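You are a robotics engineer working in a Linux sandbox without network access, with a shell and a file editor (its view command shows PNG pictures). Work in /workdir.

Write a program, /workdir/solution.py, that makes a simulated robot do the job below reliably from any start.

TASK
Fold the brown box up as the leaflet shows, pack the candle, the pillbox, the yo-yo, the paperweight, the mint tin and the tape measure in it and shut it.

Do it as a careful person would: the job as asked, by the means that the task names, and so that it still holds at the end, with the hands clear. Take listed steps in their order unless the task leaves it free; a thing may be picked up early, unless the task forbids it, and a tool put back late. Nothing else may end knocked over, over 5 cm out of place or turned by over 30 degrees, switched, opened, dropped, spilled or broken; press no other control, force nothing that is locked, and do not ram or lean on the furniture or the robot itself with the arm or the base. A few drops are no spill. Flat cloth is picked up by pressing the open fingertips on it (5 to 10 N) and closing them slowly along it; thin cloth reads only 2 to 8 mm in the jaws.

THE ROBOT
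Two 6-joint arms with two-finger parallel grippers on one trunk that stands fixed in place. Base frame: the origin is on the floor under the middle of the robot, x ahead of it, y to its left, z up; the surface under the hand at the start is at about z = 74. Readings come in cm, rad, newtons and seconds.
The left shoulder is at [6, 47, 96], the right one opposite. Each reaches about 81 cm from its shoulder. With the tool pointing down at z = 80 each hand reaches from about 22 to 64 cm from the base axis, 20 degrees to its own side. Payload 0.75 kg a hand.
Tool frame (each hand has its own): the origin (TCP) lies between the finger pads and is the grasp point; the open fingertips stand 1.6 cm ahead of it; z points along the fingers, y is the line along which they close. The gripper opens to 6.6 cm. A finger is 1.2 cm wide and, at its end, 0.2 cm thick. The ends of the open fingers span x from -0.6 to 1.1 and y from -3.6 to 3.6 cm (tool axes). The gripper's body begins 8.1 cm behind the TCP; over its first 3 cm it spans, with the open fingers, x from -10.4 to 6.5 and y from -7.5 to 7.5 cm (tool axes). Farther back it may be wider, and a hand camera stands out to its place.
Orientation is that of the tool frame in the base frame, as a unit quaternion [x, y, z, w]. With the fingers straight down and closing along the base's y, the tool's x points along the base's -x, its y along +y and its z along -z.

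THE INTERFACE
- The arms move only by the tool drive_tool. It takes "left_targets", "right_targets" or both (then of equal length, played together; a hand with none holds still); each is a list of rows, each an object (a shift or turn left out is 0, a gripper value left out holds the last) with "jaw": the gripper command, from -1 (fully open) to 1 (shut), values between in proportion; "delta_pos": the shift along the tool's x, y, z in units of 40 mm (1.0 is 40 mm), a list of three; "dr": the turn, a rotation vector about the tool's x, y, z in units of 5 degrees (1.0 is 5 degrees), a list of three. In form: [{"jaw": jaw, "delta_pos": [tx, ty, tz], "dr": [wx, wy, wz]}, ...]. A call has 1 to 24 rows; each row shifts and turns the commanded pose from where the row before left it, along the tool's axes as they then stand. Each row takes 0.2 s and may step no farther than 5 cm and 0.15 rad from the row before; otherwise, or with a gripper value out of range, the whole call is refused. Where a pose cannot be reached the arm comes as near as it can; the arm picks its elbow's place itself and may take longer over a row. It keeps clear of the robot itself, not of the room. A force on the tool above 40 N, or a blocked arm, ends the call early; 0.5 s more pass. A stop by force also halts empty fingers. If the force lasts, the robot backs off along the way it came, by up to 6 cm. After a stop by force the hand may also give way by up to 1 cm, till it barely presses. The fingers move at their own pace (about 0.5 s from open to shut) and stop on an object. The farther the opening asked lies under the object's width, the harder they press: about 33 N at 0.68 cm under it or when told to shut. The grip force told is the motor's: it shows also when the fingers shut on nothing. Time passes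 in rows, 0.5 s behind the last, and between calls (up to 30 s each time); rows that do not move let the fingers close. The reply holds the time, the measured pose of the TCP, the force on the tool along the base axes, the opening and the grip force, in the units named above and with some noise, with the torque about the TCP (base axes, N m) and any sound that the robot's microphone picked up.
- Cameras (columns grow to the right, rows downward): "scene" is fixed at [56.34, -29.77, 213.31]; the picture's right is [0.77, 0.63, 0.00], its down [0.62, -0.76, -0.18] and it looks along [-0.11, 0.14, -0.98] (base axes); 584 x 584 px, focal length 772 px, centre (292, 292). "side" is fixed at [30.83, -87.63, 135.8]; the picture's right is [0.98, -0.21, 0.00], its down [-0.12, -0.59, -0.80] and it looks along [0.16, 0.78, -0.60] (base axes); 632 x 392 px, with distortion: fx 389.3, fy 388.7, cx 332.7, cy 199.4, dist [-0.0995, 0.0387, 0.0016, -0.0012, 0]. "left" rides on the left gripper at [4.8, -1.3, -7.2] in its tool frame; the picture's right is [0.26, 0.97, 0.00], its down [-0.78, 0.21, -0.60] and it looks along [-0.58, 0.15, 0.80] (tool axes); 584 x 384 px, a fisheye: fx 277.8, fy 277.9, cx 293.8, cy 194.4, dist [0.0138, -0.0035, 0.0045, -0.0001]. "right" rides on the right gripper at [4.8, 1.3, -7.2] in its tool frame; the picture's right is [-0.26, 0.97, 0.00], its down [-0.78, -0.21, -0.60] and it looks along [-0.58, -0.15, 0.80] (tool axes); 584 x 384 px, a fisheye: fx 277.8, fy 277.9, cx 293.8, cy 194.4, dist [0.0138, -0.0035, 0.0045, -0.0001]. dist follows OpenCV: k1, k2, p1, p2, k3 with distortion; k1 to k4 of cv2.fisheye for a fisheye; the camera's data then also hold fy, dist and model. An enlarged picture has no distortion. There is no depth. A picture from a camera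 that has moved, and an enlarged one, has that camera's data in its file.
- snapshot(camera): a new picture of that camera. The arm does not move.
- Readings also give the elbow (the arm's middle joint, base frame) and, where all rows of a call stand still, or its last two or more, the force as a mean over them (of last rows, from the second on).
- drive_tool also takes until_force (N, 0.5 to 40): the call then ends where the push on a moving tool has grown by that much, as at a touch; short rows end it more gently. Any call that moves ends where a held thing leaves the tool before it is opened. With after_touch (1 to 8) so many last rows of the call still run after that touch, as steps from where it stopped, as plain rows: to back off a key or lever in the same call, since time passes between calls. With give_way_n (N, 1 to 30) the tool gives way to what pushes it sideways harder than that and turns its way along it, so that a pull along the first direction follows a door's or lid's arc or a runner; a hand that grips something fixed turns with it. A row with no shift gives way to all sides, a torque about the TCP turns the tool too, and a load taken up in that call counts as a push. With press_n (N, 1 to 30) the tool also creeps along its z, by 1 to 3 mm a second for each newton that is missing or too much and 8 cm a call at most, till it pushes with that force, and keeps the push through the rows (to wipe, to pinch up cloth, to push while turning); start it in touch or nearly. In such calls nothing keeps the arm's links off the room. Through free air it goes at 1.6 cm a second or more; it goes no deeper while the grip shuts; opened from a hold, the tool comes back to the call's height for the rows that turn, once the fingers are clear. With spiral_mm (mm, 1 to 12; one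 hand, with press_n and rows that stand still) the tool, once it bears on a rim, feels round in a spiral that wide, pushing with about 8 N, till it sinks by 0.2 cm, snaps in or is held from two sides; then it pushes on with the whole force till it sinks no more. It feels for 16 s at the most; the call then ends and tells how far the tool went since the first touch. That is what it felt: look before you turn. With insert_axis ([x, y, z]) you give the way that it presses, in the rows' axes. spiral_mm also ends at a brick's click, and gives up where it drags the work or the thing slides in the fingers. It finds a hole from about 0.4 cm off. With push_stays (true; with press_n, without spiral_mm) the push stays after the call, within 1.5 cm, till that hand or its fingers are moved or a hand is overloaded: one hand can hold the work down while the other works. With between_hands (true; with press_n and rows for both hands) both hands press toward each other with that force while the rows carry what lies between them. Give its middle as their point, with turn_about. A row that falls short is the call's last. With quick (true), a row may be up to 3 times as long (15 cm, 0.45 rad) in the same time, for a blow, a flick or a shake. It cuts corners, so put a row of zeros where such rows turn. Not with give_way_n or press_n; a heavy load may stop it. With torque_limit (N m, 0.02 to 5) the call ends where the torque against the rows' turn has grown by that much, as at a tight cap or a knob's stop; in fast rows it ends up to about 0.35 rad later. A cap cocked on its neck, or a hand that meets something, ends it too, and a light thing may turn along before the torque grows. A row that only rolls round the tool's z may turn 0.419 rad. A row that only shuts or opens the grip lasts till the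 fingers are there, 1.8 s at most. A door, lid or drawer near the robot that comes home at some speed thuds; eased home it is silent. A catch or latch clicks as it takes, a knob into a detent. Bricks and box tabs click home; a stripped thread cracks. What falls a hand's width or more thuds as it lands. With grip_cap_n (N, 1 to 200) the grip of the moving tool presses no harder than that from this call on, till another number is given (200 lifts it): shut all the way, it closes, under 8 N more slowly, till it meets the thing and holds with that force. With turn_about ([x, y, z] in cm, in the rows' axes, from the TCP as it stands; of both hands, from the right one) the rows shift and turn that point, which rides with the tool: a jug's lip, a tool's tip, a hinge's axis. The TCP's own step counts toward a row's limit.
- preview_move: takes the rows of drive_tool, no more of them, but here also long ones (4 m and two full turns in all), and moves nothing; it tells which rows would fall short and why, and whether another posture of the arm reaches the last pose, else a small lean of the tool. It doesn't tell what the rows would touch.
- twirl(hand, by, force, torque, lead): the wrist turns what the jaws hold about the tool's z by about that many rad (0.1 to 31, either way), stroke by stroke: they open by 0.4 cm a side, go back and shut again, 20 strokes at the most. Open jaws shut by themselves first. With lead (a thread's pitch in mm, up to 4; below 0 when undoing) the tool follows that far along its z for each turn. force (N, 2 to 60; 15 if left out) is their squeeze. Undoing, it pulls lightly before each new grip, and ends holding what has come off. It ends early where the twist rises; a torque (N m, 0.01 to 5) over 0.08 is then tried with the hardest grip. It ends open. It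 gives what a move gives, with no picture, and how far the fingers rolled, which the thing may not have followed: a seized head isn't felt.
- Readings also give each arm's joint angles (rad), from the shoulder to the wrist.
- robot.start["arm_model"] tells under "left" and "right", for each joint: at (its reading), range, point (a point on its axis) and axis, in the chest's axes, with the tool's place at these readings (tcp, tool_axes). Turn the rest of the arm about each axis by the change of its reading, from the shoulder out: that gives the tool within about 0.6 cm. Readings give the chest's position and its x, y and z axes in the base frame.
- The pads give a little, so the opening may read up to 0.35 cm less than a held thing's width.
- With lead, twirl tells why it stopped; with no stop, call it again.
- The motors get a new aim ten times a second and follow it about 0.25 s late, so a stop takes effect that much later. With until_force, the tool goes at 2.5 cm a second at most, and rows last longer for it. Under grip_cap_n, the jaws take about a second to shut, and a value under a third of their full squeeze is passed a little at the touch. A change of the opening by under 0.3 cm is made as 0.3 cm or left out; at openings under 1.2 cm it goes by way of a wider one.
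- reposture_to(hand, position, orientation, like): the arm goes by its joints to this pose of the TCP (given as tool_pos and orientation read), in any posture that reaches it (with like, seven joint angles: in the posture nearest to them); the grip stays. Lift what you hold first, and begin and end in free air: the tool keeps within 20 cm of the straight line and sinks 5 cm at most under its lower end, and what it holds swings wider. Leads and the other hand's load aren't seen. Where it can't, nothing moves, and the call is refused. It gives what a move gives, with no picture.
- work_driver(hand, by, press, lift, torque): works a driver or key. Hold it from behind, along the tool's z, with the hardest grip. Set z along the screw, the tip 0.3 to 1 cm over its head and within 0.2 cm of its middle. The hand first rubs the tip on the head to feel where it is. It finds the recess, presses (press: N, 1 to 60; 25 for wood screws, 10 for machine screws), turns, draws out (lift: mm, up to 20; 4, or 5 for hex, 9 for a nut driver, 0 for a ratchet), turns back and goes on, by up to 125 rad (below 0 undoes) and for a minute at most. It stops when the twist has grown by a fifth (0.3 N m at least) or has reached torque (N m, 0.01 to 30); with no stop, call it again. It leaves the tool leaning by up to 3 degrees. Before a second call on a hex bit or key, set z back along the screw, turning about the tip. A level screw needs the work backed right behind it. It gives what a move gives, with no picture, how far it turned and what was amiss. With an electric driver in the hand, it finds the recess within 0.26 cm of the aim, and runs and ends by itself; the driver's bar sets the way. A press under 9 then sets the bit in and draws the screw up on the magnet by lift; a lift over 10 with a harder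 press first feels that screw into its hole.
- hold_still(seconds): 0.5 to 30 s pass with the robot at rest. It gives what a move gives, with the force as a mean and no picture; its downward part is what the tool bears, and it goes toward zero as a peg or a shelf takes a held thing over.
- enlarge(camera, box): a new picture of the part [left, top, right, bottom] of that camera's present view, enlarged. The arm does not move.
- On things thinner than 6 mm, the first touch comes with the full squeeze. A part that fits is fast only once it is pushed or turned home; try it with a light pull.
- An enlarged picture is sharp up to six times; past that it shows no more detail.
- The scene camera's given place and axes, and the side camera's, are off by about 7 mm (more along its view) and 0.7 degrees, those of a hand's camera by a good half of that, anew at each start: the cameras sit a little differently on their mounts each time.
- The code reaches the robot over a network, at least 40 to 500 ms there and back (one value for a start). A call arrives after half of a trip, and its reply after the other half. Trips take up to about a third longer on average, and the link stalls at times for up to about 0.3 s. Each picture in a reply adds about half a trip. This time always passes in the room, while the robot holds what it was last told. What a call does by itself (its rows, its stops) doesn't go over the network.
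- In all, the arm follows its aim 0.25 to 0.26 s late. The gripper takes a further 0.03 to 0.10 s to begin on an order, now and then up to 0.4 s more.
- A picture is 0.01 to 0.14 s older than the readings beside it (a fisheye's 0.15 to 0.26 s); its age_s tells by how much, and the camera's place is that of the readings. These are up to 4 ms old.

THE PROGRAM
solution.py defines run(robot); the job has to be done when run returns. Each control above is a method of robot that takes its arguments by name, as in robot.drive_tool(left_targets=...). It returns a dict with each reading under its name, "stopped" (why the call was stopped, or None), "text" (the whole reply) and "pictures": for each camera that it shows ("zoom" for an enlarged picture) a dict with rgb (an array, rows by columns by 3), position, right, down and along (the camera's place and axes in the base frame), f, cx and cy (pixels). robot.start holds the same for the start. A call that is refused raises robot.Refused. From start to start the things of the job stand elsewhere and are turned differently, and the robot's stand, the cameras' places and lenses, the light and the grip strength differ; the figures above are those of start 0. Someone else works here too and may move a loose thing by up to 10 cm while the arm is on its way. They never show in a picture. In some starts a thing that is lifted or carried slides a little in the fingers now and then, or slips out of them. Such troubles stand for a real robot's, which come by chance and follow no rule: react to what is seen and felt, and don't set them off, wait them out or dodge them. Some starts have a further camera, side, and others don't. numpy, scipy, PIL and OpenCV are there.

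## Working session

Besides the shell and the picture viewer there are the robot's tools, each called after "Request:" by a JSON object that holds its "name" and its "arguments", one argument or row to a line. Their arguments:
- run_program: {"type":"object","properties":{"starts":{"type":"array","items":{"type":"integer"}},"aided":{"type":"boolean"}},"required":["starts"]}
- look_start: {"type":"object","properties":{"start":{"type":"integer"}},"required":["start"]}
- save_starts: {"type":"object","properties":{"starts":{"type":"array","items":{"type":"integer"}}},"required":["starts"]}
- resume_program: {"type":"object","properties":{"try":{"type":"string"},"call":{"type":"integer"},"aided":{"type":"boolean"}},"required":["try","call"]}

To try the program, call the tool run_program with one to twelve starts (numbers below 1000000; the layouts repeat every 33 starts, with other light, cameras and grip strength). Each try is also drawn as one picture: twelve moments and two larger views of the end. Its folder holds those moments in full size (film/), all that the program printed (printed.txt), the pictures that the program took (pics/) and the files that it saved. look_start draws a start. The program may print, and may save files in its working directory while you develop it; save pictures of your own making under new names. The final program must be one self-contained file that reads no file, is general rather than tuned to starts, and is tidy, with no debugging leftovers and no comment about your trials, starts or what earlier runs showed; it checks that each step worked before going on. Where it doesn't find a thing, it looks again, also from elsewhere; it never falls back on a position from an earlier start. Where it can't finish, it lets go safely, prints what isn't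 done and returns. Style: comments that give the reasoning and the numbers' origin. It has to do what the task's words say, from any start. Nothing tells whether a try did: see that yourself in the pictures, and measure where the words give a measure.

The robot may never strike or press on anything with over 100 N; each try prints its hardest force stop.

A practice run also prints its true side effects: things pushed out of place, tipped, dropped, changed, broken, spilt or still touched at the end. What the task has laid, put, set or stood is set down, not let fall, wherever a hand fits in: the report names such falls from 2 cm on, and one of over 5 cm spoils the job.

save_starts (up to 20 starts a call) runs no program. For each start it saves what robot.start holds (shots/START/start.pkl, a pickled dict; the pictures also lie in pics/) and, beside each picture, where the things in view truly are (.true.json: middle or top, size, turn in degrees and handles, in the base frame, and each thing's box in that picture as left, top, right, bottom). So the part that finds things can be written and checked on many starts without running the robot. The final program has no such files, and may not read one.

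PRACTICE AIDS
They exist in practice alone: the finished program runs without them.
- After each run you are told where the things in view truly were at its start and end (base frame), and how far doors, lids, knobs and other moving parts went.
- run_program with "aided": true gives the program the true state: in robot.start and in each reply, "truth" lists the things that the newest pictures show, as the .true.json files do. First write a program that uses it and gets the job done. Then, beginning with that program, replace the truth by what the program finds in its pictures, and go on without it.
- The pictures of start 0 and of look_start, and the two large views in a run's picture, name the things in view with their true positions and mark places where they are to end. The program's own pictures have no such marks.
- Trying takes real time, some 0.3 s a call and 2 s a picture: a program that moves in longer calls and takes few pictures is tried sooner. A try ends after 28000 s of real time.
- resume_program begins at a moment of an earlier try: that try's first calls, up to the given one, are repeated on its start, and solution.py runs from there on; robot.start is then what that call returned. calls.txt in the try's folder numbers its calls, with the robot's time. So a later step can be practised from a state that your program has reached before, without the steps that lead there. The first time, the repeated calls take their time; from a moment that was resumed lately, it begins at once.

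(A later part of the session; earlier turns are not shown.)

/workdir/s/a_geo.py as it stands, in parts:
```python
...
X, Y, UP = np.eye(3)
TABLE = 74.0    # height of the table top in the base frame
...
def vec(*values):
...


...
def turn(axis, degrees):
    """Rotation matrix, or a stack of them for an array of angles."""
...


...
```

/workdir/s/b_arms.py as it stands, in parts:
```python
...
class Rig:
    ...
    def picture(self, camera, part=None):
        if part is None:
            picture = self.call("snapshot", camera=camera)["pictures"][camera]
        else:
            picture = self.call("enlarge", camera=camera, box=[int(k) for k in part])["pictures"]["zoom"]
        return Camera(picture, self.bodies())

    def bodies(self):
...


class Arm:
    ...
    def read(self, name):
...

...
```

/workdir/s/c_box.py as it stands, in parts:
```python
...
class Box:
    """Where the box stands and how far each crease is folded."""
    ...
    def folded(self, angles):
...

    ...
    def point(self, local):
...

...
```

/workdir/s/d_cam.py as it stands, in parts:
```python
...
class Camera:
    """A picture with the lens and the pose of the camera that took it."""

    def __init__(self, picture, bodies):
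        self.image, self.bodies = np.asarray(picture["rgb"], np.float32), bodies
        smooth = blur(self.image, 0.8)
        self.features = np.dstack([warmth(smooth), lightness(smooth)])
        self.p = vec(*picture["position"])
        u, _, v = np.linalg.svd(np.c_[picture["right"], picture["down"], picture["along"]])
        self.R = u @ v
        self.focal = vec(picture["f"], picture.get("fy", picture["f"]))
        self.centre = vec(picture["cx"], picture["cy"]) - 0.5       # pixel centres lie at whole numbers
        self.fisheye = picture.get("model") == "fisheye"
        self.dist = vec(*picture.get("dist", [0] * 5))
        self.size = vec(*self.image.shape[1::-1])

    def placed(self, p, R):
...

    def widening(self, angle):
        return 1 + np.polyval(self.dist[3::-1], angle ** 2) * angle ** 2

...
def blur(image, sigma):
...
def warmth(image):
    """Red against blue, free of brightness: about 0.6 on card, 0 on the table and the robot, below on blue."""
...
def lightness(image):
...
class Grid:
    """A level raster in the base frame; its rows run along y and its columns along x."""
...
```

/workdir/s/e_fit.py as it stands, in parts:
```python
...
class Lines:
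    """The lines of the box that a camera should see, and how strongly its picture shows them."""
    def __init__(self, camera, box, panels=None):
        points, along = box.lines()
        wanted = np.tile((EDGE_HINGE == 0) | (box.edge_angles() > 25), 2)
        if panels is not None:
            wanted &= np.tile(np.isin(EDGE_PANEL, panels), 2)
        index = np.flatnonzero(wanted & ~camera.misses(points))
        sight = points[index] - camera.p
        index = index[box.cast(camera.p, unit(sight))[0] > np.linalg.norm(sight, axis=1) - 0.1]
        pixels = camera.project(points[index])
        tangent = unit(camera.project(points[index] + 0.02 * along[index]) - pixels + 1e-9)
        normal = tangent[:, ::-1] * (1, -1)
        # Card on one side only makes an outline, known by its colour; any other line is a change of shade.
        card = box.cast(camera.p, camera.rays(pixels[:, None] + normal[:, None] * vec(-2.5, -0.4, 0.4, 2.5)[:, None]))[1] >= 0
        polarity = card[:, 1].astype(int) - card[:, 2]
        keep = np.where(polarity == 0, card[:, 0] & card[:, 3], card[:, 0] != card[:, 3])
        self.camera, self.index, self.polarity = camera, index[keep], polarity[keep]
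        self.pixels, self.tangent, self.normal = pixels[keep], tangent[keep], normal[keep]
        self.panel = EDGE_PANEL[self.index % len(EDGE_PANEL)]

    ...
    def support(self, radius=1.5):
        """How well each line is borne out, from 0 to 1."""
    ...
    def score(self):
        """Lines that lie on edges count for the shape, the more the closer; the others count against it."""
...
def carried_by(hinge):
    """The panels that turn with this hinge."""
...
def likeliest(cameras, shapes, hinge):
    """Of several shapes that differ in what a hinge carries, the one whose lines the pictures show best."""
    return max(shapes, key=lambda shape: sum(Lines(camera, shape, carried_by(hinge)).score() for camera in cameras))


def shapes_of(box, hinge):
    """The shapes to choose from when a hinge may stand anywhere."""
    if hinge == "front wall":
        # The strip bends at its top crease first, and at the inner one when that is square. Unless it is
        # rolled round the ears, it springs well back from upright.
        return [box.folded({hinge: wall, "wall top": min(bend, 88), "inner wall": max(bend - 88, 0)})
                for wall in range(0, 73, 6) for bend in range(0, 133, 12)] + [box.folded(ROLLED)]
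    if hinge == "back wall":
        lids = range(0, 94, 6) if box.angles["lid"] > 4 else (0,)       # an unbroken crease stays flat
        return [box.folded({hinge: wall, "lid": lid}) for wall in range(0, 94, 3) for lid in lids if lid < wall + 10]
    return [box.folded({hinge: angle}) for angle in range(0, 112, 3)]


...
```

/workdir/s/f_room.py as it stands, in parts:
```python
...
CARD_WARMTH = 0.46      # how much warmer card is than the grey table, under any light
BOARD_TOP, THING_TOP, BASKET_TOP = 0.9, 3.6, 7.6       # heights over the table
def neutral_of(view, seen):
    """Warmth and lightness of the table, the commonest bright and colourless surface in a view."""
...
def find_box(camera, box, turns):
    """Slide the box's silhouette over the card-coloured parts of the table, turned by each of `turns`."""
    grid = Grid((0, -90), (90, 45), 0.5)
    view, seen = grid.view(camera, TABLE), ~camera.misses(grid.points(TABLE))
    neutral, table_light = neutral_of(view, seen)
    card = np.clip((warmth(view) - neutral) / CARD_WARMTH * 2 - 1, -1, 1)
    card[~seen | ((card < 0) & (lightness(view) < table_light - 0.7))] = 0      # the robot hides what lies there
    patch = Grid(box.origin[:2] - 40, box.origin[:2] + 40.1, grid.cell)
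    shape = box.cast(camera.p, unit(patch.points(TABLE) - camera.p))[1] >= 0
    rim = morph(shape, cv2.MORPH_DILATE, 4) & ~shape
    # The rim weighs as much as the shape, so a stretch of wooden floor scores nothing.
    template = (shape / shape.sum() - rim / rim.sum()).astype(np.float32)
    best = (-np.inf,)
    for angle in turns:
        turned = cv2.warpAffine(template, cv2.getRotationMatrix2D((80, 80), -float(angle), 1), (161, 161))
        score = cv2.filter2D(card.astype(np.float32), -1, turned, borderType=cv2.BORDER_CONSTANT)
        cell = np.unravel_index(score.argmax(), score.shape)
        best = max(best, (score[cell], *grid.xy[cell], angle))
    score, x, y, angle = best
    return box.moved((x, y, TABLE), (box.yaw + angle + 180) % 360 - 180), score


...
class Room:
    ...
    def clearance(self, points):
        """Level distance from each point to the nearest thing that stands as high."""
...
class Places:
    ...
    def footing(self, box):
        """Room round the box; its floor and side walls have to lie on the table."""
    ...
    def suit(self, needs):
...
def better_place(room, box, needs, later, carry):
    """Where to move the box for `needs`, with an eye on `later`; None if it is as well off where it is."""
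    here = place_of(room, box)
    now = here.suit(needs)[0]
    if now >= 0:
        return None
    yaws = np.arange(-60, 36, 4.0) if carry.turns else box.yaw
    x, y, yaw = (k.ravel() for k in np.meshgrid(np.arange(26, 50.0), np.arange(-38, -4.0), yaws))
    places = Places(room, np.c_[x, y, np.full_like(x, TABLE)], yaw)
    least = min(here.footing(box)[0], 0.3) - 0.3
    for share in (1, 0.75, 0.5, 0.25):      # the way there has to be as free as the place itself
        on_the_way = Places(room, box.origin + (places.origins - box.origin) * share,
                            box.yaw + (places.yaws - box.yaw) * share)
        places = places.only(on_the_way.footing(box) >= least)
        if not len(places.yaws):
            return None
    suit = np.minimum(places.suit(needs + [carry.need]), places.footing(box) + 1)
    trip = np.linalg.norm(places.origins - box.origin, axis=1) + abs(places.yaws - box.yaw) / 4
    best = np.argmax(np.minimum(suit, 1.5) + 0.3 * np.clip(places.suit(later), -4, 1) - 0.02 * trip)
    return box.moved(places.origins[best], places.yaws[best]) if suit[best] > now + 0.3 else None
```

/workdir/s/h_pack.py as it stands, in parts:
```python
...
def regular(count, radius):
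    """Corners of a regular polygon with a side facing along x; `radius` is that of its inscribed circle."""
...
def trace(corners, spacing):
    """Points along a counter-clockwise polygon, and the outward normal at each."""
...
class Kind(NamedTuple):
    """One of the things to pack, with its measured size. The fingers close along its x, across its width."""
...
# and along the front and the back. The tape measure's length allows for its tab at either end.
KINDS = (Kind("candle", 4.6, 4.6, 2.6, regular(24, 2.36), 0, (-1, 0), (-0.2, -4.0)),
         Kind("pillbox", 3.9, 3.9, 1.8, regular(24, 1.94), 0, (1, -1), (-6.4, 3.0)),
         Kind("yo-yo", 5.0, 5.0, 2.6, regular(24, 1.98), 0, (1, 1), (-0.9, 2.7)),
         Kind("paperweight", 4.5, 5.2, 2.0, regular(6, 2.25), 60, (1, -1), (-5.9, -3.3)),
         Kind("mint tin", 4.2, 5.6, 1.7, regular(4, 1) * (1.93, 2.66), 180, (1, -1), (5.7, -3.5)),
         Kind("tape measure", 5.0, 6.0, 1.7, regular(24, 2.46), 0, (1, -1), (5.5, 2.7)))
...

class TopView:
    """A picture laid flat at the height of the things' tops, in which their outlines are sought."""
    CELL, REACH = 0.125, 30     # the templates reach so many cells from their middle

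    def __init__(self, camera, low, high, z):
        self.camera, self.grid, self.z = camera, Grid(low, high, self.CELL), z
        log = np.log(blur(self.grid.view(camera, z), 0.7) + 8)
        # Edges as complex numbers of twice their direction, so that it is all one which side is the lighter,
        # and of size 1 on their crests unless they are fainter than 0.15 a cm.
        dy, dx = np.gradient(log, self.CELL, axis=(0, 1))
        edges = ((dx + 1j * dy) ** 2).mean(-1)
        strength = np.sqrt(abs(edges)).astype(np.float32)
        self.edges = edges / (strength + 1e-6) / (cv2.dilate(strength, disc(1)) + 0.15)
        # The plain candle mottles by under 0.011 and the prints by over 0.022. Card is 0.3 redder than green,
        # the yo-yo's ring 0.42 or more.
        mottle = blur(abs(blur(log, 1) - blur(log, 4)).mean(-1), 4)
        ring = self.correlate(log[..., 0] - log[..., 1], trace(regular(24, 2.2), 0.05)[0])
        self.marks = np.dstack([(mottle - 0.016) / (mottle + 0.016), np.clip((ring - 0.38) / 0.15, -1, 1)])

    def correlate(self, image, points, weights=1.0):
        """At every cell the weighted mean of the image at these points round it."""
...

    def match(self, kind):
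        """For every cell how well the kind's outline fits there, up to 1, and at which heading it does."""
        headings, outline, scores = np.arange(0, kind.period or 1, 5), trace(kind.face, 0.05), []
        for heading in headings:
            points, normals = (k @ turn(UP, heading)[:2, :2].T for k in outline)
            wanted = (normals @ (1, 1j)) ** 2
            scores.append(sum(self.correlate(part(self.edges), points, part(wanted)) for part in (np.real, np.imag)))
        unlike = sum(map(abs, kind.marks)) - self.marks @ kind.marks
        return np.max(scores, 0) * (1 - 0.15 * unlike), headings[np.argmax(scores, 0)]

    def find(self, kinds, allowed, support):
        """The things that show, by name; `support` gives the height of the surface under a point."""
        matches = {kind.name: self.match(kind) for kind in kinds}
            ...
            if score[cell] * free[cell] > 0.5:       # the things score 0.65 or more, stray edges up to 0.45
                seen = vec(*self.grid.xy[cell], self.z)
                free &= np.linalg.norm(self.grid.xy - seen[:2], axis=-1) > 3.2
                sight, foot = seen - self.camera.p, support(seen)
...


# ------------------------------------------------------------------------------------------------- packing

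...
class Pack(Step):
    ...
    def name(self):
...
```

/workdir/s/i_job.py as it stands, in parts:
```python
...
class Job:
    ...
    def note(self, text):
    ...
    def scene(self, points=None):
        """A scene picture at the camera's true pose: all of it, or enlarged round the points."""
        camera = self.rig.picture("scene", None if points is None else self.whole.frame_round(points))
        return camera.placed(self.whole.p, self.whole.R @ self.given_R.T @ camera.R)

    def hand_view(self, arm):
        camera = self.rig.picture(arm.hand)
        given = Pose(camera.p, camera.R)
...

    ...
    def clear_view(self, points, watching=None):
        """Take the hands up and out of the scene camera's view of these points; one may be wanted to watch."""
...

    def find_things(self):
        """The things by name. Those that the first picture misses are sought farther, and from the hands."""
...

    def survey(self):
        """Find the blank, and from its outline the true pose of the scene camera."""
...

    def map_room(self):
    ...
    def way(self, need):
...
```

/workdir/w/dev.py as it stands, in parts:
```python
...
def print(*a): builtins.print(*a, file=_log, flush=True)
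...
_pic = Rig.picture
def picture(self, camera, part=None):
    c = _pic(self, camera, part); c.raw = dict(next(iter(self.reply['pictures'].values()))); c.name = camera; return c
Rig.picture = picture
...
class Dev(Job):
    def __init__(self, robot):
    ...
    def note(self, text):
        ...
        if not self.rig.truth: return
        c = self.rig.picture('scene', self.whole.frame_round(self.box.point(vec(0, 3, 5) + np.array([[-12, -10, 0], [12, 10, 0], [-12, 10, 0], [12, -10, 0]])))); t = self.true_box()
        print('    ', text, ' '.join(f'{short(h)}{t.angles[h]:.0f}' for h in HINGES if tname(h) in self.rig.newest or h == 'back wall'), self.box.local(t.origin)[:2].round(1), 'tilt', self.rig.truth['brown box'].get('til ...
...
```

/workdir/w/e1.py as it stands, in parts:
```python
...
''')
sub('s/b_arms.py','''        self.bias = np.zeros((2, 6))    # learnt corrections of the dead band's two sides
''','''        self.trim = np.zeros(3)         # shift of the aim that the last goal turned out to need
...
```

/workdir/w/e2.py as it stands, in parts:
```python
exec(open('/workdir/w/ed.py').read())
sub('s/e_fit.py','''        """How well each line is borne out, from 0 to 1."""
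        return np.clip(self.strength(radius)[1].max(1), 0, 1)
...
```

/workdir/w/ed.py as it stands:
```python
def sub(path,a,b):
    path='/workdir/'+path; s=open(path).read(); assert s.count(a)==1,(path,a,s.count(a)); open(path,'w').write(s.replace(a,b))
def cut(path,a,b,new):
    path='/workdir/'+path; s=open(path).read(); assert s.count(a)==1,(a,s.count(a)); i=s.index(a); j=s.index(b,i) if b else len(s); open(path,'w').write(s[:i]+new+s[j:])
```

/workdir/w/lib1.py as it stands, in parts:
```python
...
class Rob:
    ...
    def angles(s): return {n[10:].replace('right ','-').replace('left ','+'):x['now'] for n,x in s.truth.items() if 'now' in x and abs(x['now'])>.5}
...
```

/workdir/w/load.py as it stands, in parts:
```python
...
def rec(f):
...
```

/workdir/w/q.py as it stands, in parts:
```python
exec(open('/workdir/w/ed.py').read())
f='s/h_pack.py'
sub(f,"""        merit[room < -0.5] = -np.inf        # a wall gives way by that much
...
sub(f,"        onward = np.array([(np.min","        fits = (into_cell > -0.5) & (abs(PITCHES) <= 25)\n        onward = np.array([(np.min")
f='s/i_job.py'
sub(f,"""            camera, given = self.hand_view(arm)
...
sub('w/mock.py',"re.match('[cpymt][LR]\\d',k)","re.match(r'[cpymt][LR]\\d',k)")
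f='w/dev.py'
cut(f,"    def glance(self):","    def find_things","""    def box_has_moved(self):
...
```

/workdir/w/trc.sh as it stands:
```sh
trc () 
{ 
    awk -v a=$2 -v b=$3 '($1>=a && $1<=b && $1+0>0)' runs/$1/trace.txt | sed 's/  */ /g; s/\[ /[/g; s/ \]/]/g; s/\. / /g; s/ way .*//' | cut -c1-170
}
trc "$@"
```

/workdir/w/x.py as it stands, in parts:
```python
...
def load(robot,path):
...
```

```bash
cd /workdir; sed -n '/packing/,$p' runs/080_start12/out.txt | head -70
```

```text
STEP 768 packing the candle, the pillbox, the yo-yo, the paperweight, the mint tin, the tape measure
  things cand e0.7 pill e0.9 yo-y e0.7 pape e0.9 mint e0.9 tape e0.8
  move 769 candle left [43.  13.7] -> [32.   3.8] pitch 0 
     seen [ 0.12 -0.25] w 4.47
  look 791 t1337 [ 38.1 -10.2] 9 err [-0.7 -0.7 -1.7] 
  things cand e0.7 pill e0.8 yo-y e0.9 pape e0.8 mint e0.9 tape e0.8
  move 792 candle right [31.8  4.2] -> [ 38.3 -14.3] pitch 0 packs
     seen [0.12 0.  ] w 4.47
  look 815 t1378 [ 38.1 -10.2] 9 err [-0.7 -0.7 -1.7] 
  things cand[-0.3 -3.7] e1.0 pill e0.9 yo-y e0.7 pape e0.8 mint e0.9 tape e0.8
  move 816 pillbox right [43.9  4.6] -> [31.7 -8.3] pitch 15 packs
     seen [0. 0.] w 3.77
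  look 839 t1417 [ 38.1 -10.2] 9 err [-0.7 -0.7 -1.7] 
  things cand[-0.3 -3.7] e1.0 pill[-6.6  3. ] e1.1 yo-y e0.7 pape e0.8 mint e0.9 tape e0.8
  move 840 yo-yo left [52.  14.7] -> [30.1  4.2] pitch 0 
     seen [ 0.   -0.25] w 4.85
  look 862 t1457 [ 38.1 -10.2] 9 err [-0.7 -0.7 -1.7] 
  things cand[-0.3 -3.8] e1.1 pill[-6.6  3. ] e1.0 yo-y e0.7 pape e0.8 mint e0.9 tape e0.8
  move 863 yo-yo right [30.2  3.8] -> [37.  -7.7] pitch 0 packs
     seen [-0.12  0.  ] w 4.83
  look 887 t1498 [ 38.1 -10.2] 9 err [-0.7 -0.7 -1.7] 
  things cand[-0.3 -3.7] e1.0 pill[-6.4  3. ] e1.0 yo-y[-0.6  2.8] e1.0 pape e0.8 mint e0.9 tape e0.8
  move 888 paperweight left [52.9  5.8] -> [32.4  3.9] pitch 20 
     seen [ 0.   -0.25] w 4.45
  look 910 t1538 [ 38.1 -10.2] 9 err [-0.7 -0.7 -1.7] 
  things cand[-0.3 -3.7] e1.0 pill[-6.6  3. ] e1.0 yo-y[-0.6  2.8] e1.0 pape e0.7 mint e0.9 tape e0.8
  move 911 paperweight right [32.   3.9] -> [ 32.6 -14.5] pitch 0 packs
     seen [ 0.12 -0.12] w 4.45
   STOP 923 row 8 (right hand): the held thing left the tool; the comma
Stopped (the held thing left the tool); looking again.
  look 931 t1575 [ 38.1 -10.3] 9 err [-0.7 -0.7 -1.7] 
  things cand[-0.3 -3.7] e1.0 pill[-7.9 -5.5] e1.1 yo-y[-0.6  2.8] e1.0 pape? mint e0.9 tape e0.8
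  move 936 pillbox right [ 31.1 -17. ] -> [31.6 -8. ] pitch 20 packs
   STOP 941 row 1 (right hand): the force on the tool passed its limit 
Stopped (the force on the tool passed its limit at 40 N); looking again.
  look 949 t1602 [ 38.1 -10.3] 9 err [-0.7 -0.7 -1.7] 
  things cand[-0.3 -3.7] e1.0 pill[-8.  -5.5] e1.1 yo-y[-0.6  2.8] e1.0 pape? mint e0.9 tape e0.8
  move 953 pillbox right [ 31.1 -17. ] -> [31.6 -8. ] pitch 20 packs
   STOP 960 row 2 (right hand): the force on the tool passed its limit 
Stopped (the force on the tool passed its limit at 49 N); looking again.
  look 968 t1629 [ 37.9 -10.2] 9 err [-0.7 -0.7 -1.1] 
  things cand[-0.3 -3.8] e1.0 pill[-7.9 -5.6] e1.1 yo-y[-0.6  2.8] e0.9 pape? mint e1.0 tape e0.8
  move 972 pillbox right [ 31.  -16.9] -> [31.4 -7.9] pitch 20 packs
   STOP 979 row 2 (right hand): the force on the tool passed its limit 
Stopped (the force on the tool passed its limit at 48 N); looking again.
  look 987 t1656 [ 37.9 -10.2] 9 err [-0.7 -0.7 -1. ] 
  things cand[-0.3 -3.8] e1.1 pill[-7.9 -5.5] e1.0 yo-y[-0.6  2.8] e0.9 pape? mint e0.9 tape e0.8
  move 991 pillbox right [ 31.  -16.9] -> [31.4 -7.9] pitch 20 packs
   STOP 998 row 2 (right hand): the force on the tool passed its limit 
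Stopped (the force on the tool passed its limit at 52 N); looking again.
  look 1006 t1684 [ 37.9 -10.2] 9 err [-0.7 -0.7 -0.9] 
  things cand[-0.3 -3.7] e1.1 pill[-7.9 -5.5] e1.1 yo-y[-0.6  2.8] e1.0 pape? mint e0.9 tape e0.8
  move 1010 pillbox right [ 31.  -16.9] -> [31.4 -7.9] pitch 20 packs
   STOP 1017 row 2 (right hand): the force on the tool passed its limit 
Stopped (the force on the tool passed its limit at 42 N); looking again.
  look 1025 t1710 [ 37.9 -10.1] 9 err [-0.7 -0.7 -0.8] 
  things cand[-0.3 -3.8] e1.2 pill[-7.8 -5.6] e1.0 yo-y[-0.5  2.8] e0.9 pape? mint e0.9 tape e0.8
  move 1029 pillbox right [ 31.1 -16.9] -> [31.4 -7.8] pitch 20 packs
   STOP 1036 row 2 (right hand): the force on the tool passed its limit 
Stopped (the force on the tool passed its limit at 45 N); looking again.
  look 1044 t1737 [ 37.9 -10.1] 9 err [-0.7 -0.7 -1.7] 
  things cand[-0.2 -3.7] e1.0 pill[-7.8 -5.6] e1.0 yo-y[-0.5  2.8] e0.9 pape? mint e0.9 tape e0.8
  move 1048 pillbox right [ 31.1 -16.9] -> [31.4 -7.9] pitch 20 packs
   STOP 1055 row 2 (right hand): the force on the tool passed its limit 
Stopped (the force on the tool passed its limit at 54 N); looking again.
  look 1063 t1764 [ 37.9 -10.1] 10 err [-0.7 -0.7 -1.5] 
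  things cand[-0.2 -3.7] e1.1 pill[-7.9 -5.6] e1.0 yo-y[-0.5  2.8] e0.9 pape? mint e1.0 tape e0.8
  move 1067 pillbox right [ 31.  -16.9] -> [31.4 -7.9] pitch 20 packs
   STOP 1072 row 1 (right hand): the force on the tool passed its limit 
Stopped (the force on the tool passed its limit at 40 N); looking again.
```

```bash
cd /workdir; w/trc.sh 080_start12 912 945; cat > w/t20.py <<'E'
exec(open('/workdir/w/load.py').read())
ims=[]
def at(run,n,kind='look'):
    for f in sorted(glob.glob(f'/workdir/runs/{run}/d*_{kind}.pkl')):
        if pickle.load(open(f,'rb'))['n']==n: return rec(f)
for run,n in (('080_start12',910),('080_start12',931)):
    d=at(run,n); b=d['b']; print({k:(v['centre'],v.get('tilt')) for k,v in d['truth'].items() if 'box ' not in k})
    ims.append(cv2.resize(d['c'].image[...,::-1].astype(np.uint8),(640,640)))
cv2.imwrite('/workdir/w/m.png',np.hstack(ims))
E
python3 w/t20.py
```

```text
912 1545 r 20 Q [6.83 -13.59 19.24] e [-0.09 0.19 -0.17] F [-16 -7 -3.] p0 w6.5/6.6 f0.1
913 1550 r 20 Q [-3.95 15.01 15.68] e [-0.17 0.22 0.02] F [15 28 2.] p0 w6.5/6.6 f0.1
914 1551 r 5 Q [-3.95 15.01 5.25] e [-0.01 0.01 -0.07] F [2 4 5.] p0 w6.5/6.6 f0.0
916 1553 r 2 [-3.85 14.86 2.75] e [0.17 -0.18 0.08] F [2 3 4.] p0 w6.5/6.6 f0.0
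917 1553 r 1 [-3.85 14.86 2.75] e [-0.11 0.06 -0.25] F [-3 -6 4.] p0 w6.5/6.6 f0.0
918 1554 r 1 [-3.85 14.86 2.75] e [-0.14 -0.01 -0.09] F [0 0 -8.] p0 w6.5/6.6 f0.0
919 1555 r 2 [-3.85 14.86 1.15] e [-0.02 0.03 0.1] F [2 4 4.] p0 w6.5/6.6 f0.1
920 1556 r 2 [-3.85 14.86 0.45] e [-0.02 -0.13 -0.01] F [-0 1 5.] p0 w6.5/6.6 f0.1
921 1559 r 2 [-3.85 14.86 0.45] e [-0.02 -0.2 -0.37] F [5 11 5.] p0 w0.0/4.45 f13.4
922 1560 r 5 [-3.85 14.86 6.69] e [0.02 -0.17 -0.06] F [6 11 -6.] p0 w0.0/4.45 f12.8
923 1564 r 10 [-6.15 -3.3 6.69] e [0.54 4.16 0.02] F [-1 -2 0.] p0 w0.0/0.0 f7.9
924 1565 r 2 [-5.61 0.86 7.02] e [-0.06 -0.08 -0.18] F [-1 1 -5.] p0 w0.0/0.0 f7.9
925 1566 r 2 [-5.61 0.86 7.02] e [-0.02 -0.06 -0.13] F [-1 -2 -6.] p0 w1.5/1.5 f0.2
926 1567 r 2 [-5.6 0.88 10.02] e [-0.05 -0.1 -0.37] F [-0 0 -9.] p0 w1.5/1.5 f0.0
927 1568 r 3 [-5.6 0.88 17.02] e [-0.03 -0.05 -0.28] F [0 -0 -8.] p0 w1.5/1.5 f0.1
928 1573 r 20 Q [-3.24 -32.35 18.03] e [0.05 -0.03 -0.14] F [12 -3 -2.] p0 w6.6/6.6 f0.0
929 1575 r 4 Q [-5.04 -36.43 18.] e [-0.07 0.05 -0.15] F [2 -1 5.] p0 w6.6/6.6 f0.0
933 1579 l 7 Q [3.09 40.79 18.] e [-0.05 0.07 -0.03] F [1 -1 5.] p0 w6.6/6.55 f0.0
937 1586 r 20 Q [-7.14 -7.05 18.23] e [-0.25 0.1 -0.2] F [-10 -11 -3.] p0 w4.8/4.8 f0.1
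938 1588 r 8 Q [-7.92 -5.53 5.5] e [-0.02 0.08 -0.11] F [2 2 5.] p0 w4.8/4.8 f0.0
940 1590 r 2 [-7.9 -5.41 2.8] e [0.07 0.04 1.31] F [-6 -10 27.] p0 w4.8/4.78 f0.0
941 1591 r 1 [-7.9 -5.41 2.8] e [0.12 0.09 1.34] F [-0 -1 4.] p0 w4.8/4.8 f0.1
942 1592 r 2 [-7.78 -5.32 4.46] e [-0.25 -0.15 0.1] F [6 6 -7.] p0 w4.8/4.8 f0.1
943 1593 r 2 [-7.78 -5.32 4.46] e [-0.25 -0.11 0.18] F [10 11 -4.] p0 w6.3/6.3 f0.0
944 1594 r 1 [-6.94 -4.73 7.28] e [-0.32 -0.09 0.12] F [0 -0 -8.] p0 w6.3/6.3 f0.0
945 1595 r 3 [-6.94 -4.73 14.28] e [-0.08 -0.04 0.17] F [-0 0 -7.] p0 w6.3/6.3 f0.0
{'brown box': ([38.8, -9.5, 74.1], 0), 'candle': ([39.2, -13.3, 75.6], 0), 'pillbox': ([32.0, -7.7, 75.2], 0), 'yo-yo': ([37.8, -6.9, 75.6], 0), 'paperweight': ([32.5, 4.4, 75.0], 0), 'mint tin': ([61.3, 16.5, 75.7], 0), 'tape measure': ([62.0, 7.5, 75.7], 0), 'blue kit board': ([52.9, 11.3, 74.4], 0), 'yellow t-shirt': ([57.1, -78.1, 77.8], None), 't-shirt basket': ([57.3, -77.0, 77.5], 0)}
{'brown box': ([38.8, -9.6, 74.1], 0), 'candle': ([39.2, -13.3, 75.6], 0), 'pillbox': ([32.0, -16.4, 75.2], 0), 'yo-yo': ([37.8, -7.0, 75.6], 0), 'paperweight': ([35.6, -3.6, 76.6], 90), 'mint tin': ([61.3, 16.5, 75.7], 0), 'tape measure': ([62.0, 7.5, 75.7], 0), 'blue kit board': ([52.9, 11.3, 74.4], 0), 'yellow t-shirt': ([57.1, -78.1, 77.8], None), 't-shirt basket': ([57.3, -77.0, 77.5], 0)}
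```

View /workdir/w/m.png

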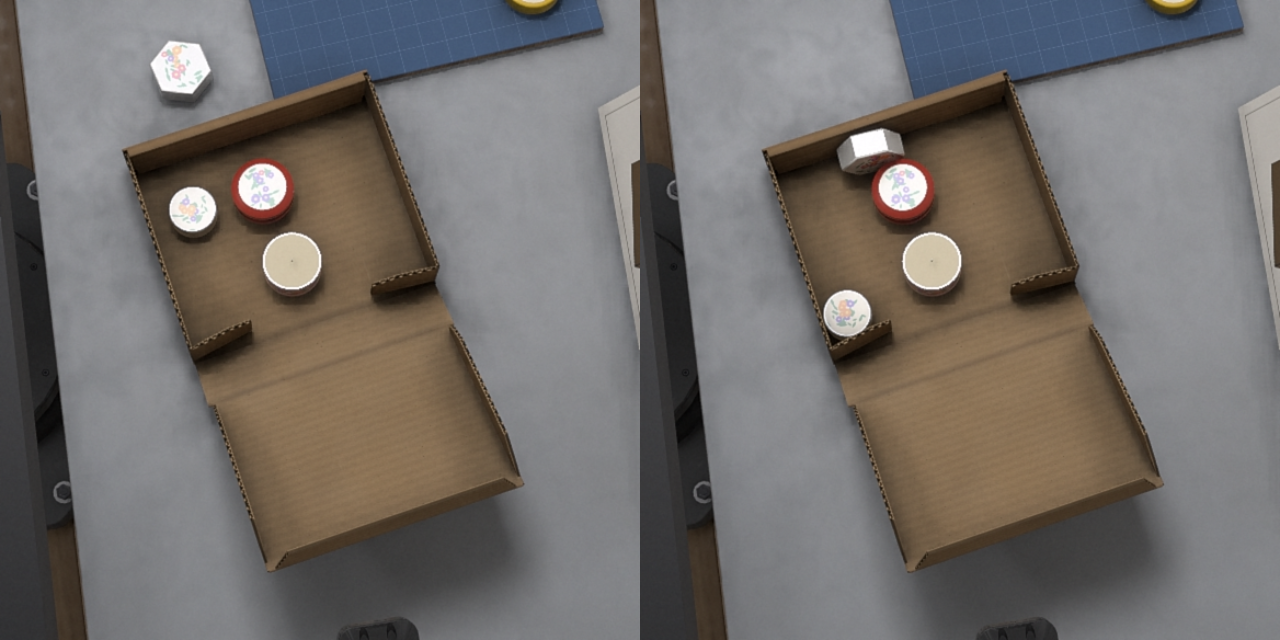

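```bash
cd /workdir; for r in runs/0[4-8]*; do if grep -q '  move ' $r/out.txt 2>/dev/null; then echo "$r moves $(grep -c '  move ' $r/out.txt) : $(sed -n '/STEP.*packing/,$p' $r/out.txt | grep -B3 'Stopped' | grep -v '^--\|seen\|things\|STOP\|look [0-9]' | cut -c1-75 | head -6 | tr '\n' '|')"; fi; done; cat runs/080_start12/printed.txt | tail -5; ls runs/080_start12 | grep -v pkl
```

```text
runs/068_start0 moves 12 :   move 603 candle left [33.9 22. ] -> [32.   3.8] pitch 5 |Stopped (the held thing left the tool); looking again.|  move 802 tape measure left [51.8 12.8] -> [30.   4.2] pitch 5 |Stopped (the grip on the tape measure is amiss); looking again.|
runs/069_start0 moves 12 :   move 693 paperweight left [42.8 12.9] -> [30.   4.2] pitch 0 |Stopped (the held thing left the tool); looking again.|  move 802 tape measure left [51.9 12.9] -> [30.   3.7] pitch 5 |Stopped (the grip on the tape measure is amiss); looking again.|
runs/071_start15 moves 11 : 
runs/071_start4 moves 13 :   move 801 paperweight right [30.4 -0.2] -> [ 30.8 -18.2] pitch 5 packs|Stopped (the held thing left the tool); looking again.|  move 890 tape measure left [53.1 10.7] -> [38.   0.1] pitch 10 |Stopped (the grip on the tape measure is amiss); looking again.|     left off F89 T81 I98 B88 L81 K53 fbe92 nbe90 [-0.6 -0.7] tilt 0 err [-|Stopped (the force on the tool passed its limit at 40 N); looking again.|
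runs/072_start1 moves 12 :   move 904 tape measure left [33.7 24.4] -> [30.1  4.2] pitch 0 |Stopped (the grip on the tape measure is amiss); looking again.|
runs/079_start10 moves 5 : 
runs/079_start2 moves 13 :   move 785 candle right [32.   6.2] -> [ 37.7 -13.9] pitch 5 packs|Stopped (the candle is not where it was); looking again.|  move 899 paperweight left [56.4 30.8] -> [34.   3.8] pitch 0 |Stopped (the paperweight is not where it was); looking again.|
runs/079_start5 moves 12 :   move 892 tape measure left [53.  13.9] -> [30.   4.2] pitch 0 |Stopped (the grip on the tape measure is amiss); looking again.|
runs/079_start6 moves 12 : 
runs/079_start8 moves 12 :   move 779 mint tin left [53.5 22.9] -> [32.   3.8] pitch 0 |Stopped (the held thing left the tool); looking again.|
runs/079_start9 moves 15 :   move 820 candle right [30.1  4.4] -> [ 37.5 -13.5] pitch 0 packs|Stopped (the candle is not where it was); looking again.|  move 925 paperweight left [51.3 18. ] -> [30.   3.8] pitch 0 |Stopped (the paperweight is not where it was); looking again.|  move 937 paperweight left [44.7 19.7] -> [30.   4.2] pitch 0 |Stopped (the held thing left the tool); looking again.|
runs/080_start11 moves 12 :   move 664 candle left [35.1 15.5] -> [30.2 -2.2] pitch 0 |Stopped (the candle is not where it was); looking again.|
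runs/080_start12 moves 32 :   move 911 paperweight right [32.   3.9] -> [ 32.6 -14.5] pitch 0 packs|Stopped (the held thing left the tool); looking again.|  move 936 pillbox right [ 31.1 -17. ] -> [31.6 -8. ] pitch 20 packs|Stopped (the force on the tool passed its limit at 40 N); looking again.|  move 953 pillbox right [ 31.1 -17. ] -> [31.6 -8. ] pitch 20 packs|Stopped (the force on the tool passed its limit at 49 N); looking again.|
runs/080_start14 moves 12 :   move 943 tape measure left [53.3 20.4] -> [32.   4.2] pitch 0 |Stopped (the grip on the tape measure is amiss); looking again.|
calls.txt
film
film.png
out.txt
pics
printed.txt
solution.py
trace.txt
```

```bash
cd /workdir; python3 - <<'E'
exec(open('/workdir/w/ed.py').read())
# --- ears and bent creases
sub('s/e_fit.py','''    return max(shapes, key=lambda shape: sum(Lines(camera, shape, carried_by(hinge)).score() for camera in cameras))
''','''    # An unfolded ear lies in line with a wall's outline; unless that counts too, the ear takes the credit for it.
    panels = carried_by("floor" if hinge.endswith(" ear") else hinge)
    return max(shapes, key=lambda shape: sum(Lines(camera, shape, panels).score() for camera in cameras))
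''')
sub('s/e_fit.py','''    return [box.folded({hinge: angle}) for angle in range(0, 112, 3)]
''','''    # A crease that was bent well never lies flat again.
    return [box.folded({hinge: angle}) for angle in range(0, 112, 3) if angle > 0.5 * box.angles[hinge] - 15]
''')
# --- overhang
sub('s/e_fit.py','''        keep = np.where(polarity == 0, card[:, 0] & card[:, 3], card[:, 0] != card[:, 3])
''','''        keep = np.where(polarity == 0, card[:, 0] & card[:, 3], (card[:, 0] != card[:, 3]) & camera.on_table(pixels))
''')
sub('s/d_cam.py','''    def __init__(self, picture, bodies):
        self.image, self.bodies = np.asarray(picture["rgb"], np.float32), bodies
''','''    def __init__(self, picture, bodies, room=None):
        self.image, self.bodies, self.room = np.asarray(picture["rgb"], np.float32), bodies, room
''')
sub('s/d_cam.py','''    def widening(self, angle):''','''    def on_table(self, pixels):
        """Which pixels look at the table; against the wooden floor beyond its edge, card does not show."""
        rays = self.rays(pixels)
        return self.room is None or self.room.support(self.p + rays * (TABLE - self.p[2]) / rays[..., 2:]) > 0

    def widening(self, angle):''')
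sub('s/b_arms.py','''    def picture(self, camera, part=None):''','''    def picture(self, camera, room, part=None):''')
sub('s/b_arms.py','''Camera(picture, self.bodies())''','''Camera(picture, self.bodies(), room)''')
sub('s/i_job.py','''self.rig.picture("scene", None if''','''self.rig.picture("scene", self.room, None if''')
sub('s/i_job.py','''self.rig.picture(arm.hand)''','''self.rig.picture(arm.hand, self.room)''')
sub('w/dev.py','''def picture(self, camera, part=None):
    c = _pic(self, camera, part);''','''def picture(self, camera, room, part=None):
    c = _pic(self, camera, room, part);''')
s=open('w/dev.py').read().replace("rig.picture('scene', ","rig.picture('scene', None, "); open('w/dev.py','w').write(s)
sub('s/f_room.py','''    now = here.suit(needs)[0]
''','''    now = min(here.suit(needs)[0], here.footing(box)[0] + 1)
''')
E
grep -n "picture\|Camera(" w/mock.py | head; cat w/mock.py | head -70
```

```text
exec(open('/workdir/w/load.py').read())
DEAD_BAND=DEAD_BAND*0; DEAD_BAND_PER_SAG=DEAD_BAND; SOFTNESS=SOFTNESS*0
class Robot:
    class Refused(Exception): pass
    def __init__(s,st):
        s.start=st; s.r=dict(st); s.t=0; s.n=0; s.worst={}; s.gaps={}; s.tag=''; s.room=None
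    def drive_tool(s,quick=False,grip_cap_n=None,**k):
        (key,rows),=k.items(); h=key[:-8]; p,R=s.cmd[h]; assert 1<=len(rows)<=24
        for r in rows:
            d=vec(*r['delta_pos'])*4; w=np.radians(vec(*r['dr'])*5); m=3 if quick else 1; assert np.linalg.norm(d)<=5*m and np.linalg.norm(w)<=.15*m
            p=p+R@d; R=R@spin(w); e=ease(h,p,R); c=s.room.clearance(outline_of(p,R)).min() if s.room else 9
            o=s.worst.get(s.tag,(9,9)); s.worst[s.tag]=(min(o[0],e),min(o[1],c))
            oh='left' if h=='right' else 'right'; g=gap_between(body_of(h,inverse(h,p,R),(1-r['jaw'])*3.3),body_of(oh,inverse(oh,*s.cmd[oh]),s.r[oh+'_width'])); s.gaps[s.tag]=min(s.gaps.get(s.tag,9),g)
        s.cmd[h]=(p,R); q=inverse(h,p,R); q=q+sag_of(h,q); p,R=forward(h,q)[:2]; s.t+=.2*len(rows)+.8; s.n+=1
        s.r.update({h+'_tool_pos':p,h+'_orientation':Rotation.from_matrix(R).as_quat(),h+'_joint angles':np.insert(q,2,0),h+'_width':max((1-r['jaw'])*3.3,5.3*(s.tag[:4]=='Fold' and r['jaw']==1 and grip_cap_n!=20)),h+'_ft_force':[0,0,35],'stopped':None,'text':'','time_s':s.t}); return s.r
    def hold_still(s,seconds): s.t+=seconds; return s.r
class Mock(Job):
    def note(s,t): pass
    def survey(s):
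        t=s.T['brown box']; s.box=s.blank=Box((*t['centre'][:2],74),t['yaw']%360-180); s.overviews=[s.whole]; s.map_room(); s.rig.robot.room=s.room
    def calibrate(s,arm):
        ps=[eased(arm.hand,s.world(k),spare=1) for k in view_poses(arm.hand)]; ok=[p for p in ps if s.room.ease(arm.hand,p.p,p.R)>=0]; s.log.append(f'cal{len(ok)}'); s.rig.robot.tag='cal'
        for p in ok: s.travel(arm,p)
    def box_has_moved(s): return False
    def find_things(s):
        if not hasattr(s,'things'): s.things={k.name:Thing(k,vec(*s.T[k.name]['centre'][:2],74.9),s.T[k.name]['yaw']+90*(k.period==60)) for k in KINDS}
        s.things={n:(t._replace(foot=cell_of(s.box,t.kind),heading=s.box.yaw+90) if n in s.step.set_in else t) for n,t in s.things.items()}
        return dict(s.things)
    def way(s,need):
        w=super().way(need); e=place_of(s.room,s.box).ease(need.hand,need.ways[w])[0]
        if e<0: s.log.append(f'[{s.rig.robot.tag} {e:.1f}]')
        return w
    def work_through(s,step,later):
        s.step=step; s.rig.robot.tag=type(step).__name__[:6]+''.join(w[0] for w in step.name.split()[-3:]); super().work_through(step,later)
    def look(s,hinges=()):
        s.clear_view(s.surround(1),s.right); A=s.box.angles; st=getattr(s,'step',None)
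        if not hinges: return
        if isinstance(st,Fold): h=hinges[0]; A[h]=17 if A[h]<9 else 37 if A[h]<30 and st.bend_to>100 else st.wanted+6
        elif isinstance(st,Ear): A[hinges[1]]=65
        elif isinstance(st,RaiseFront): A.update({'front wall':41,'wall top':30})
        elif isinstance(st,RollFront): A.update(ROLLED); s.rig.clicks=2
        elif isinstance(st,BackEars): A.update({h:92 for h in hinges})
        elif isinstance(st,RaiseBack): A['back wall']=30
        elif isinstance(st,Shut): A.update({'back wall':90,'lid':90})
_c=Carry.run
def cr(self,job,place):
    job.log.append(f'{job.rig.robot.tag}>({place.origin[0]:.0f},{place.origin[1]:.0f},{place.yaw:.0f})'); t=job.rig.robot.tag; job.rig.robot.tag='carry'; _c(self,job,place); job.rig.robot.tag=t
Carry.run=cr
def take(self,job,thing,move):
    a=job.arms[move.hand]; job.travel(a,move.pick.shifted(4.8*UP)); a.line(move.pick); a.line(move.raised,move.over,move.put); a.line(move.put.shifted(5*UP))
    R=move.put.R@move.pick.R.T; foot=move.put.p+R@(thing.foot-move.pick.p); old=job.things[thing.kind.name]; job.things[thing.kind.name]=Thing(old.kind,foot,old.heading+np.degrees(rotation_vector(R)[2]))
    job.log.append(f"{thing.kind.name[0]}{move.hand[0].upper()}{np.degrees(np.arccos(min(-move.pick.R[2,2],1))):.0f}"+('' if move.packs else f'({foot[0]:.0f},{foot[1]:.0f})'))
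    if move.packs: self.set_in.add(thing.kind.name)
_pl=Transfer.plan
Pack.take=take; Pack.bring=lambda *a:None; Pack.tries=15
if __name__=='__main__':
  for n in map(int,sys.argv[1:]):
    st,T=start(n); r=Robot(st); j=Mock(r); j.T=T; r.cmd={a.hand:a.sent[:2] for a in j.rig.arms}; j.log=[]; t0=time.time(); j.run()
    print(n,f't{r.t:.0f} n{r.n} cpu{time.time()-t0:.0f}',' '.join(k for k in j.log if k!='cal8' and not re.match('[cpymt][LR]',k)),'maxpitch',max([int(re.match(r'..(\d+)',k)[1]) for k in j.log if re.match(r'[cpymt][LR]\d',k)],default=-1),'| BAD',' '.join(f'{k}:{a:.1f}/{b:.1f}' for k,(a,b) in r.worst.items() if a<-.8 or b<0 and k[:4]!='Pack'),'| GAP',' '.join(f'{k}:{g:.1f}' for k,g in r.gaps.items() if g<0))
```

```bash
cd /workdir; python3 - <<'E'
exec(open('/workdir/w/ed.py').read())
P='s/h_pack.py'
cut(P,'KINDS = (Kind("candle"','class TopView:','''KINDS = (Kind("candle", 4.6, 4.6, 2.6, regular(24, 2.36), 0, (-1, 0), (-6.2, -3.3)),
         Kind("pillbox", 3.9, 3.9, 1.8, regular(24, 1.94), 0, (1, -1), (-6.4, 3.1)),
         Kind("yo-yo", 5.0, 5.0, 2.6, regular(24, 1.98), 0, (1, 1), (-0.5, -3.9)),
         Kind("paperweight", 4.5, 5.2, 2.0, regular(6, 2.25), 60, (1, -1), (-0.9, 2.9)),
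         Kind("mint tin", 4.2, 5.6, 1.7, regular(4, 1) * (1.93, 2.66), 180, (1, -1), (5.7, -3.5)),
         Kind("tape measure", 5.0, 6.0, 1.7, regular(24, 2.46), 0, (1, -1), (5.5, 2.7)))


class Thing(NamedTuple):
    kind: Kind
    foot: np.ndarray        # the point under its middle on the surface that bears it
    heading: float          # direction of its x
    tilt: float = 0.0       # by how much it is tipped about its x, after a fall

    def rim(self):
        """Points round the edges of its top and its underside."""
        face, half = self.kind.face, self.kind.height / 2
        edge = trace(face * self.kind.width / 2 / face[:, 0].max(), 0.7)[0]
        body = np.array([(x, y, z) for x, y in edge for z in (-half, half)]) @ turn(X, self.tilt).T
        return self.foot + (body - body[:, 2].min() * UP) @ turn(UP, self.heading).T

    def height(self):
        return np.ptp(self.rim()[:, 2])

    def crosswise(self):
        """The same thing, to be taken by its ends."""
        kind = self.kind._replace(width=self.kind.length, length=self.kind.width, face=self.kind.face[::-1, ::-1])
        return Thing(kind, self.foot, self.heading + 90)


''')
sub(P,'''        log = np.log(blur(self.grid.view(camera, z), 0.7) + 8)
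''','''        self.image = blur(self.grid.view(camera, z), 0.7)
        log = np.log(self.image + 8)
''')
cut(P,'    def match(self, kind):','    def find(self, kinds','''    def bears_out(self, corners):
        """For every cell how well the edges round it follow this polygon, up to 1."""
        points, normals = trace(corners, 0.05)
        wanted = (normals @ (1, 1j)) ** 2
        return sum(self.correlate(part(self.edges), points, part(wanted)) for part in (np.real, np.imag))

    def match(self, kind):
        """For every cell how well the kind's face fits there, and at which heading it does."""
        headings = np.arange(0, kind.period or 1, 5)
        scores = [self.bears_out(kind.face @ turn(UP, heading)[:2, :2].T) for heading in headings]
        unlike = sum(map(abs, kind.marks)) - self.marks @ kind.marks
        return np.max(scores, 0) * (1 - 0.15 * unlike), headings[np.argmax(scores, 0)]

    def foot_under(self, cell, height, support):
        """Where a thing stands if a point of it, so high over its foot, shows in this cell."""
        seen = vec(*self.grid.xy[cell], self.z)
        sight, ground = seen - self.camera.p, support(seen)
        return vec(*(self.camera.p + sight * (ground + height - self.camera.p[2]) / sight[2])[:2], ground)

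''')
cut(P,'''                seen = vec(*self.grid.xy[cell], self.z)
                free &=''','# ------------------------------------------------------------------------------------------------- packing','''                free &= np.linalg.norm(self.grid.xy - self.grid.xy[cell], axis=-1) > 3.2
                found[kind.name] = Thing(kind, self.foot_under(cell, kind.height, support), heading[cell])
        return found

    def find_fallen(self, kind, allowed, support):
        """The likeliest place and attitude of a thing that does not show its face, and how well they fit.

        It is known by its silhouette, and by not being of the colour of the card or the board."""
        warm, light = warmth(self.image) - self.camera.room.neutral, lightness(self.image) - self.camera.room.light
        ground = (warm < -0.25) | ((abs(warm - CARD_WARMTH) < 0.25) & (light < 0))
        sight, level = self.grid.points(self.z).mean((0, 1)) - self.camera.p, Thing(kind, 0 * UP, 0)
        attitudes = [level._replace(heading=heading) for heading in range(0, kind.period or 1, 10)] + [
            way._replace(heading=heading, tilt=tilt) for way in [level] + [level.crosswise()] * bool(kind.period)
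            for tilt in (30, 60, 90) for heading in range(0, 180 if tilt == 90 else 360, 15)]
        best = (-np.inf, None)
        for thing in attitudes:
            rim = thing.rim() - thing.height() / 2 * UP
            silhouette = cv2.convexHull((rim - rim[:, 2:] * sight / sight[2])[:, :2].astype(np.float32))[:, 0]
            inside = np.concatenate([trace(silhouette * k, 0.3)[0] for k in (0.3, 0.55, 0.8)])
            score = (self.bears_out(silhouette) - 0.5 * self.correlate(ground, inside)) * allowed
            cell = np.unravel_index(score.argmax(), score.shape)
            if score[cell] > best[0]:
                best = score[cell], thing._replace(foot=self.foot_under(cell, thing.height() / 2, support))
        return best[::-1]


''')
sub('s/f_room.py','''        neutral, table_light = neutral_of(view, seen)
        warm, light = blur(warmth(view), 1) - neutral, lightness(view) - table_light
''','''        self.neutral, self.light = neutral_of(view, seen)
        warm, light = blur(warmth(view), 1) - self.neutral, lightness(view) - self.light
''')
cut('s/i_job.py','    def find_things(self):','    def survey(self):','''    def open_to_search(self, view, things):
        """The cells of a view that lie on the table, clear of the baskets and of the things that are found."""
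        points = view.grid.points(TABLE + THING_TOP + 1)
        apart = [np.linalg.norm((points - thing.foot)[..., :2], axis=-1) > 2.4 for thing in things.values()]
        return np.logical_and.reduce(apart + [self.room.clearance(points) > 1, self.room.support(points) > 0])

    def find_things(self):
        """The things by name. Those that the first picture misses are sought farther, then from the hands,
        and at last as having fallen over."""
        floor = self.box.point(np.array([(x, y, 0) for x in (-10, 10) for y in (-9, 9)]))
        places = np.r_[floor[:, :2], self.room.grid.xy[self.room.off_board < 0]]
        things, views, missing = {}, [], KINDS
        for spare, arm in ((5, None), (16, None), (16, self.left), (16, self.right)):
            low, high = places.min(0) - spare, places.max(0) + spare
            region = Grid(low + 4, high - 2, 3).points(TABLE + 2).reshape(-1, 3)
            self.clear_view(region, arm)
            views.append(TopView(self.hand_view(arm)[0] if arm else self.scene(region), low, high, TABLE + 2.6))
            things.update(views[-1].find(missing, self.open_to_search(views[-1], things), self.support))
            missing = [kind for kind in KINDS if kind.name not in things]
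            if not missing:
                break
        for kind in missing:
            foot = views[1].find_fallen(kind, self.open_to_search(views[1], things), self.support)[0].foot
            near = Grid(foot[:2] - 6, foot[:2] + 6, 2).points(TABLE + 2).reshape(-1, 3)
            self.clear_view(near)
            view = TopView(self.scene(near), foot[:2] - 7, foot[:2] + 7, TABLE + 2.6)
            thing, score = view.find_fallen(kind, self.open_to_search(view, things), self.support)
            self.note(f"lift fallen {kind.name} {thing[1:]} {thing.kind.width} {score:.2f}")
            if score > 0.55:
                things[kind.name] = thing
        return things

''')
E
cat > w/t22.py <<'E'
exec(open('/workdir/w/load.py').read())
def job_of(run,state):
    s=pickle.load(open(f'/workdir/runs/{run}/{state}','rb')); cam=lambda d:Camera(d['raw'],d['bodies']).placed(d['p'],d['R'])
    j=Job.__new__(Job); j.whole=cam(s['whole']); j.box,j.blank=Box(*s['box']),Box(*s['blank']); j.overviews=[cam(d) for d in s['overviews']]; j.map_room(); return j
def at(run,n,kind='look'):
    for f in sorted(glob.glob(f'/workdir/runs/{run}/d*_{kind}.pkl')):
        if pickle.load(open(f,'rb'))['n']>=n: return rec(f)
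if __name__=='__main__':
    j=job_of('080_start12','state_931.pkl'); d=at('080_start12',931,'things'); c=d['c']; c.room=j.room
    floor = j.box.point(np.array([(x, y, 0) for x in (-10, 10) for y in (-9, 9)]))
    places = np.r_[floor[:, :2], j.room.grid.xy[j.room.off_board < 0]]
    v=TopView(c,places.min(0)-16,places.max(0)+16,TABLE+2.6); F=v.find(KINDS,j.open_to_search(v,{}),j.support); print(v.scores)
    t0=time.time(); t,s=v.find_fallen(KINDS[3],j.open_to_search(v,F),j.support); print(t[1:],t.kind.width,s,time.time()-t0)
    c=at('080_start12',931)['c']; c.room=j.room
    v2=TopView(c,t.foot[:2]-7,t.foot[:2]+7,TABLE+2.6); t,s=v2.find_fallen(KINDS[3],j.open_to_search(v2,F),j.support); print(t[1:],t.kind.width,s,d['truth']['paperweight'])
    F['p']=t
    for k in KINDS:
        t,s=v.find_fallen(k,j.open_to_search(v,F),j.support); print('false',k.name,t[1:],s)
E
python3 w/t22.py
```

```text
{'mint tin': np.float64(0.8035297801952069), 'pillbox': np.float64(0.7968371806121762), 'yo-yo': np.float64(0.7877148043623161), 'tape measure': np.float64(0.7790802174762093), 'candle': np.float64(0.7295974384184678), 'paperweight': np.float64(0.3357401170738026)}
(array([34.9 , -4.11, 74.3 ]), 0, 90) 5.2 0.43448016 3.1195383071899414
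(array([34.9 , -4.09, 74.3 ]), 0, 90) 5.2 0.39470178 {'name': 'paperweight', 'centre': [35.6, -3.6, 76.6], 'size': [5.2, 4.5, 2.0], 'yaw': -174.0, 'tilt': 90, 'foot_top_z': [73.2, 79.9]}
false candle (array([48.31, 23.16, 74.  ]), 165, 90) 0.3517986
false pillbox (array([48.58, 22.12, 74.  ]), 165, 60) 0.37326014
false yo-yo (array([48.53, 22.93, 74.  ]), 165, 90) 0.34649795
false paperweight (array([49.04, 21.83, 74.  ]), 165, 60) 0.34244728
false mint tin (array([49.37, 23.45, 74.  ]), 180, 30) 0.38464636
false tape measure (array([49.15, 21.88, 74.  ]), 165, 60) 0.38685513
```

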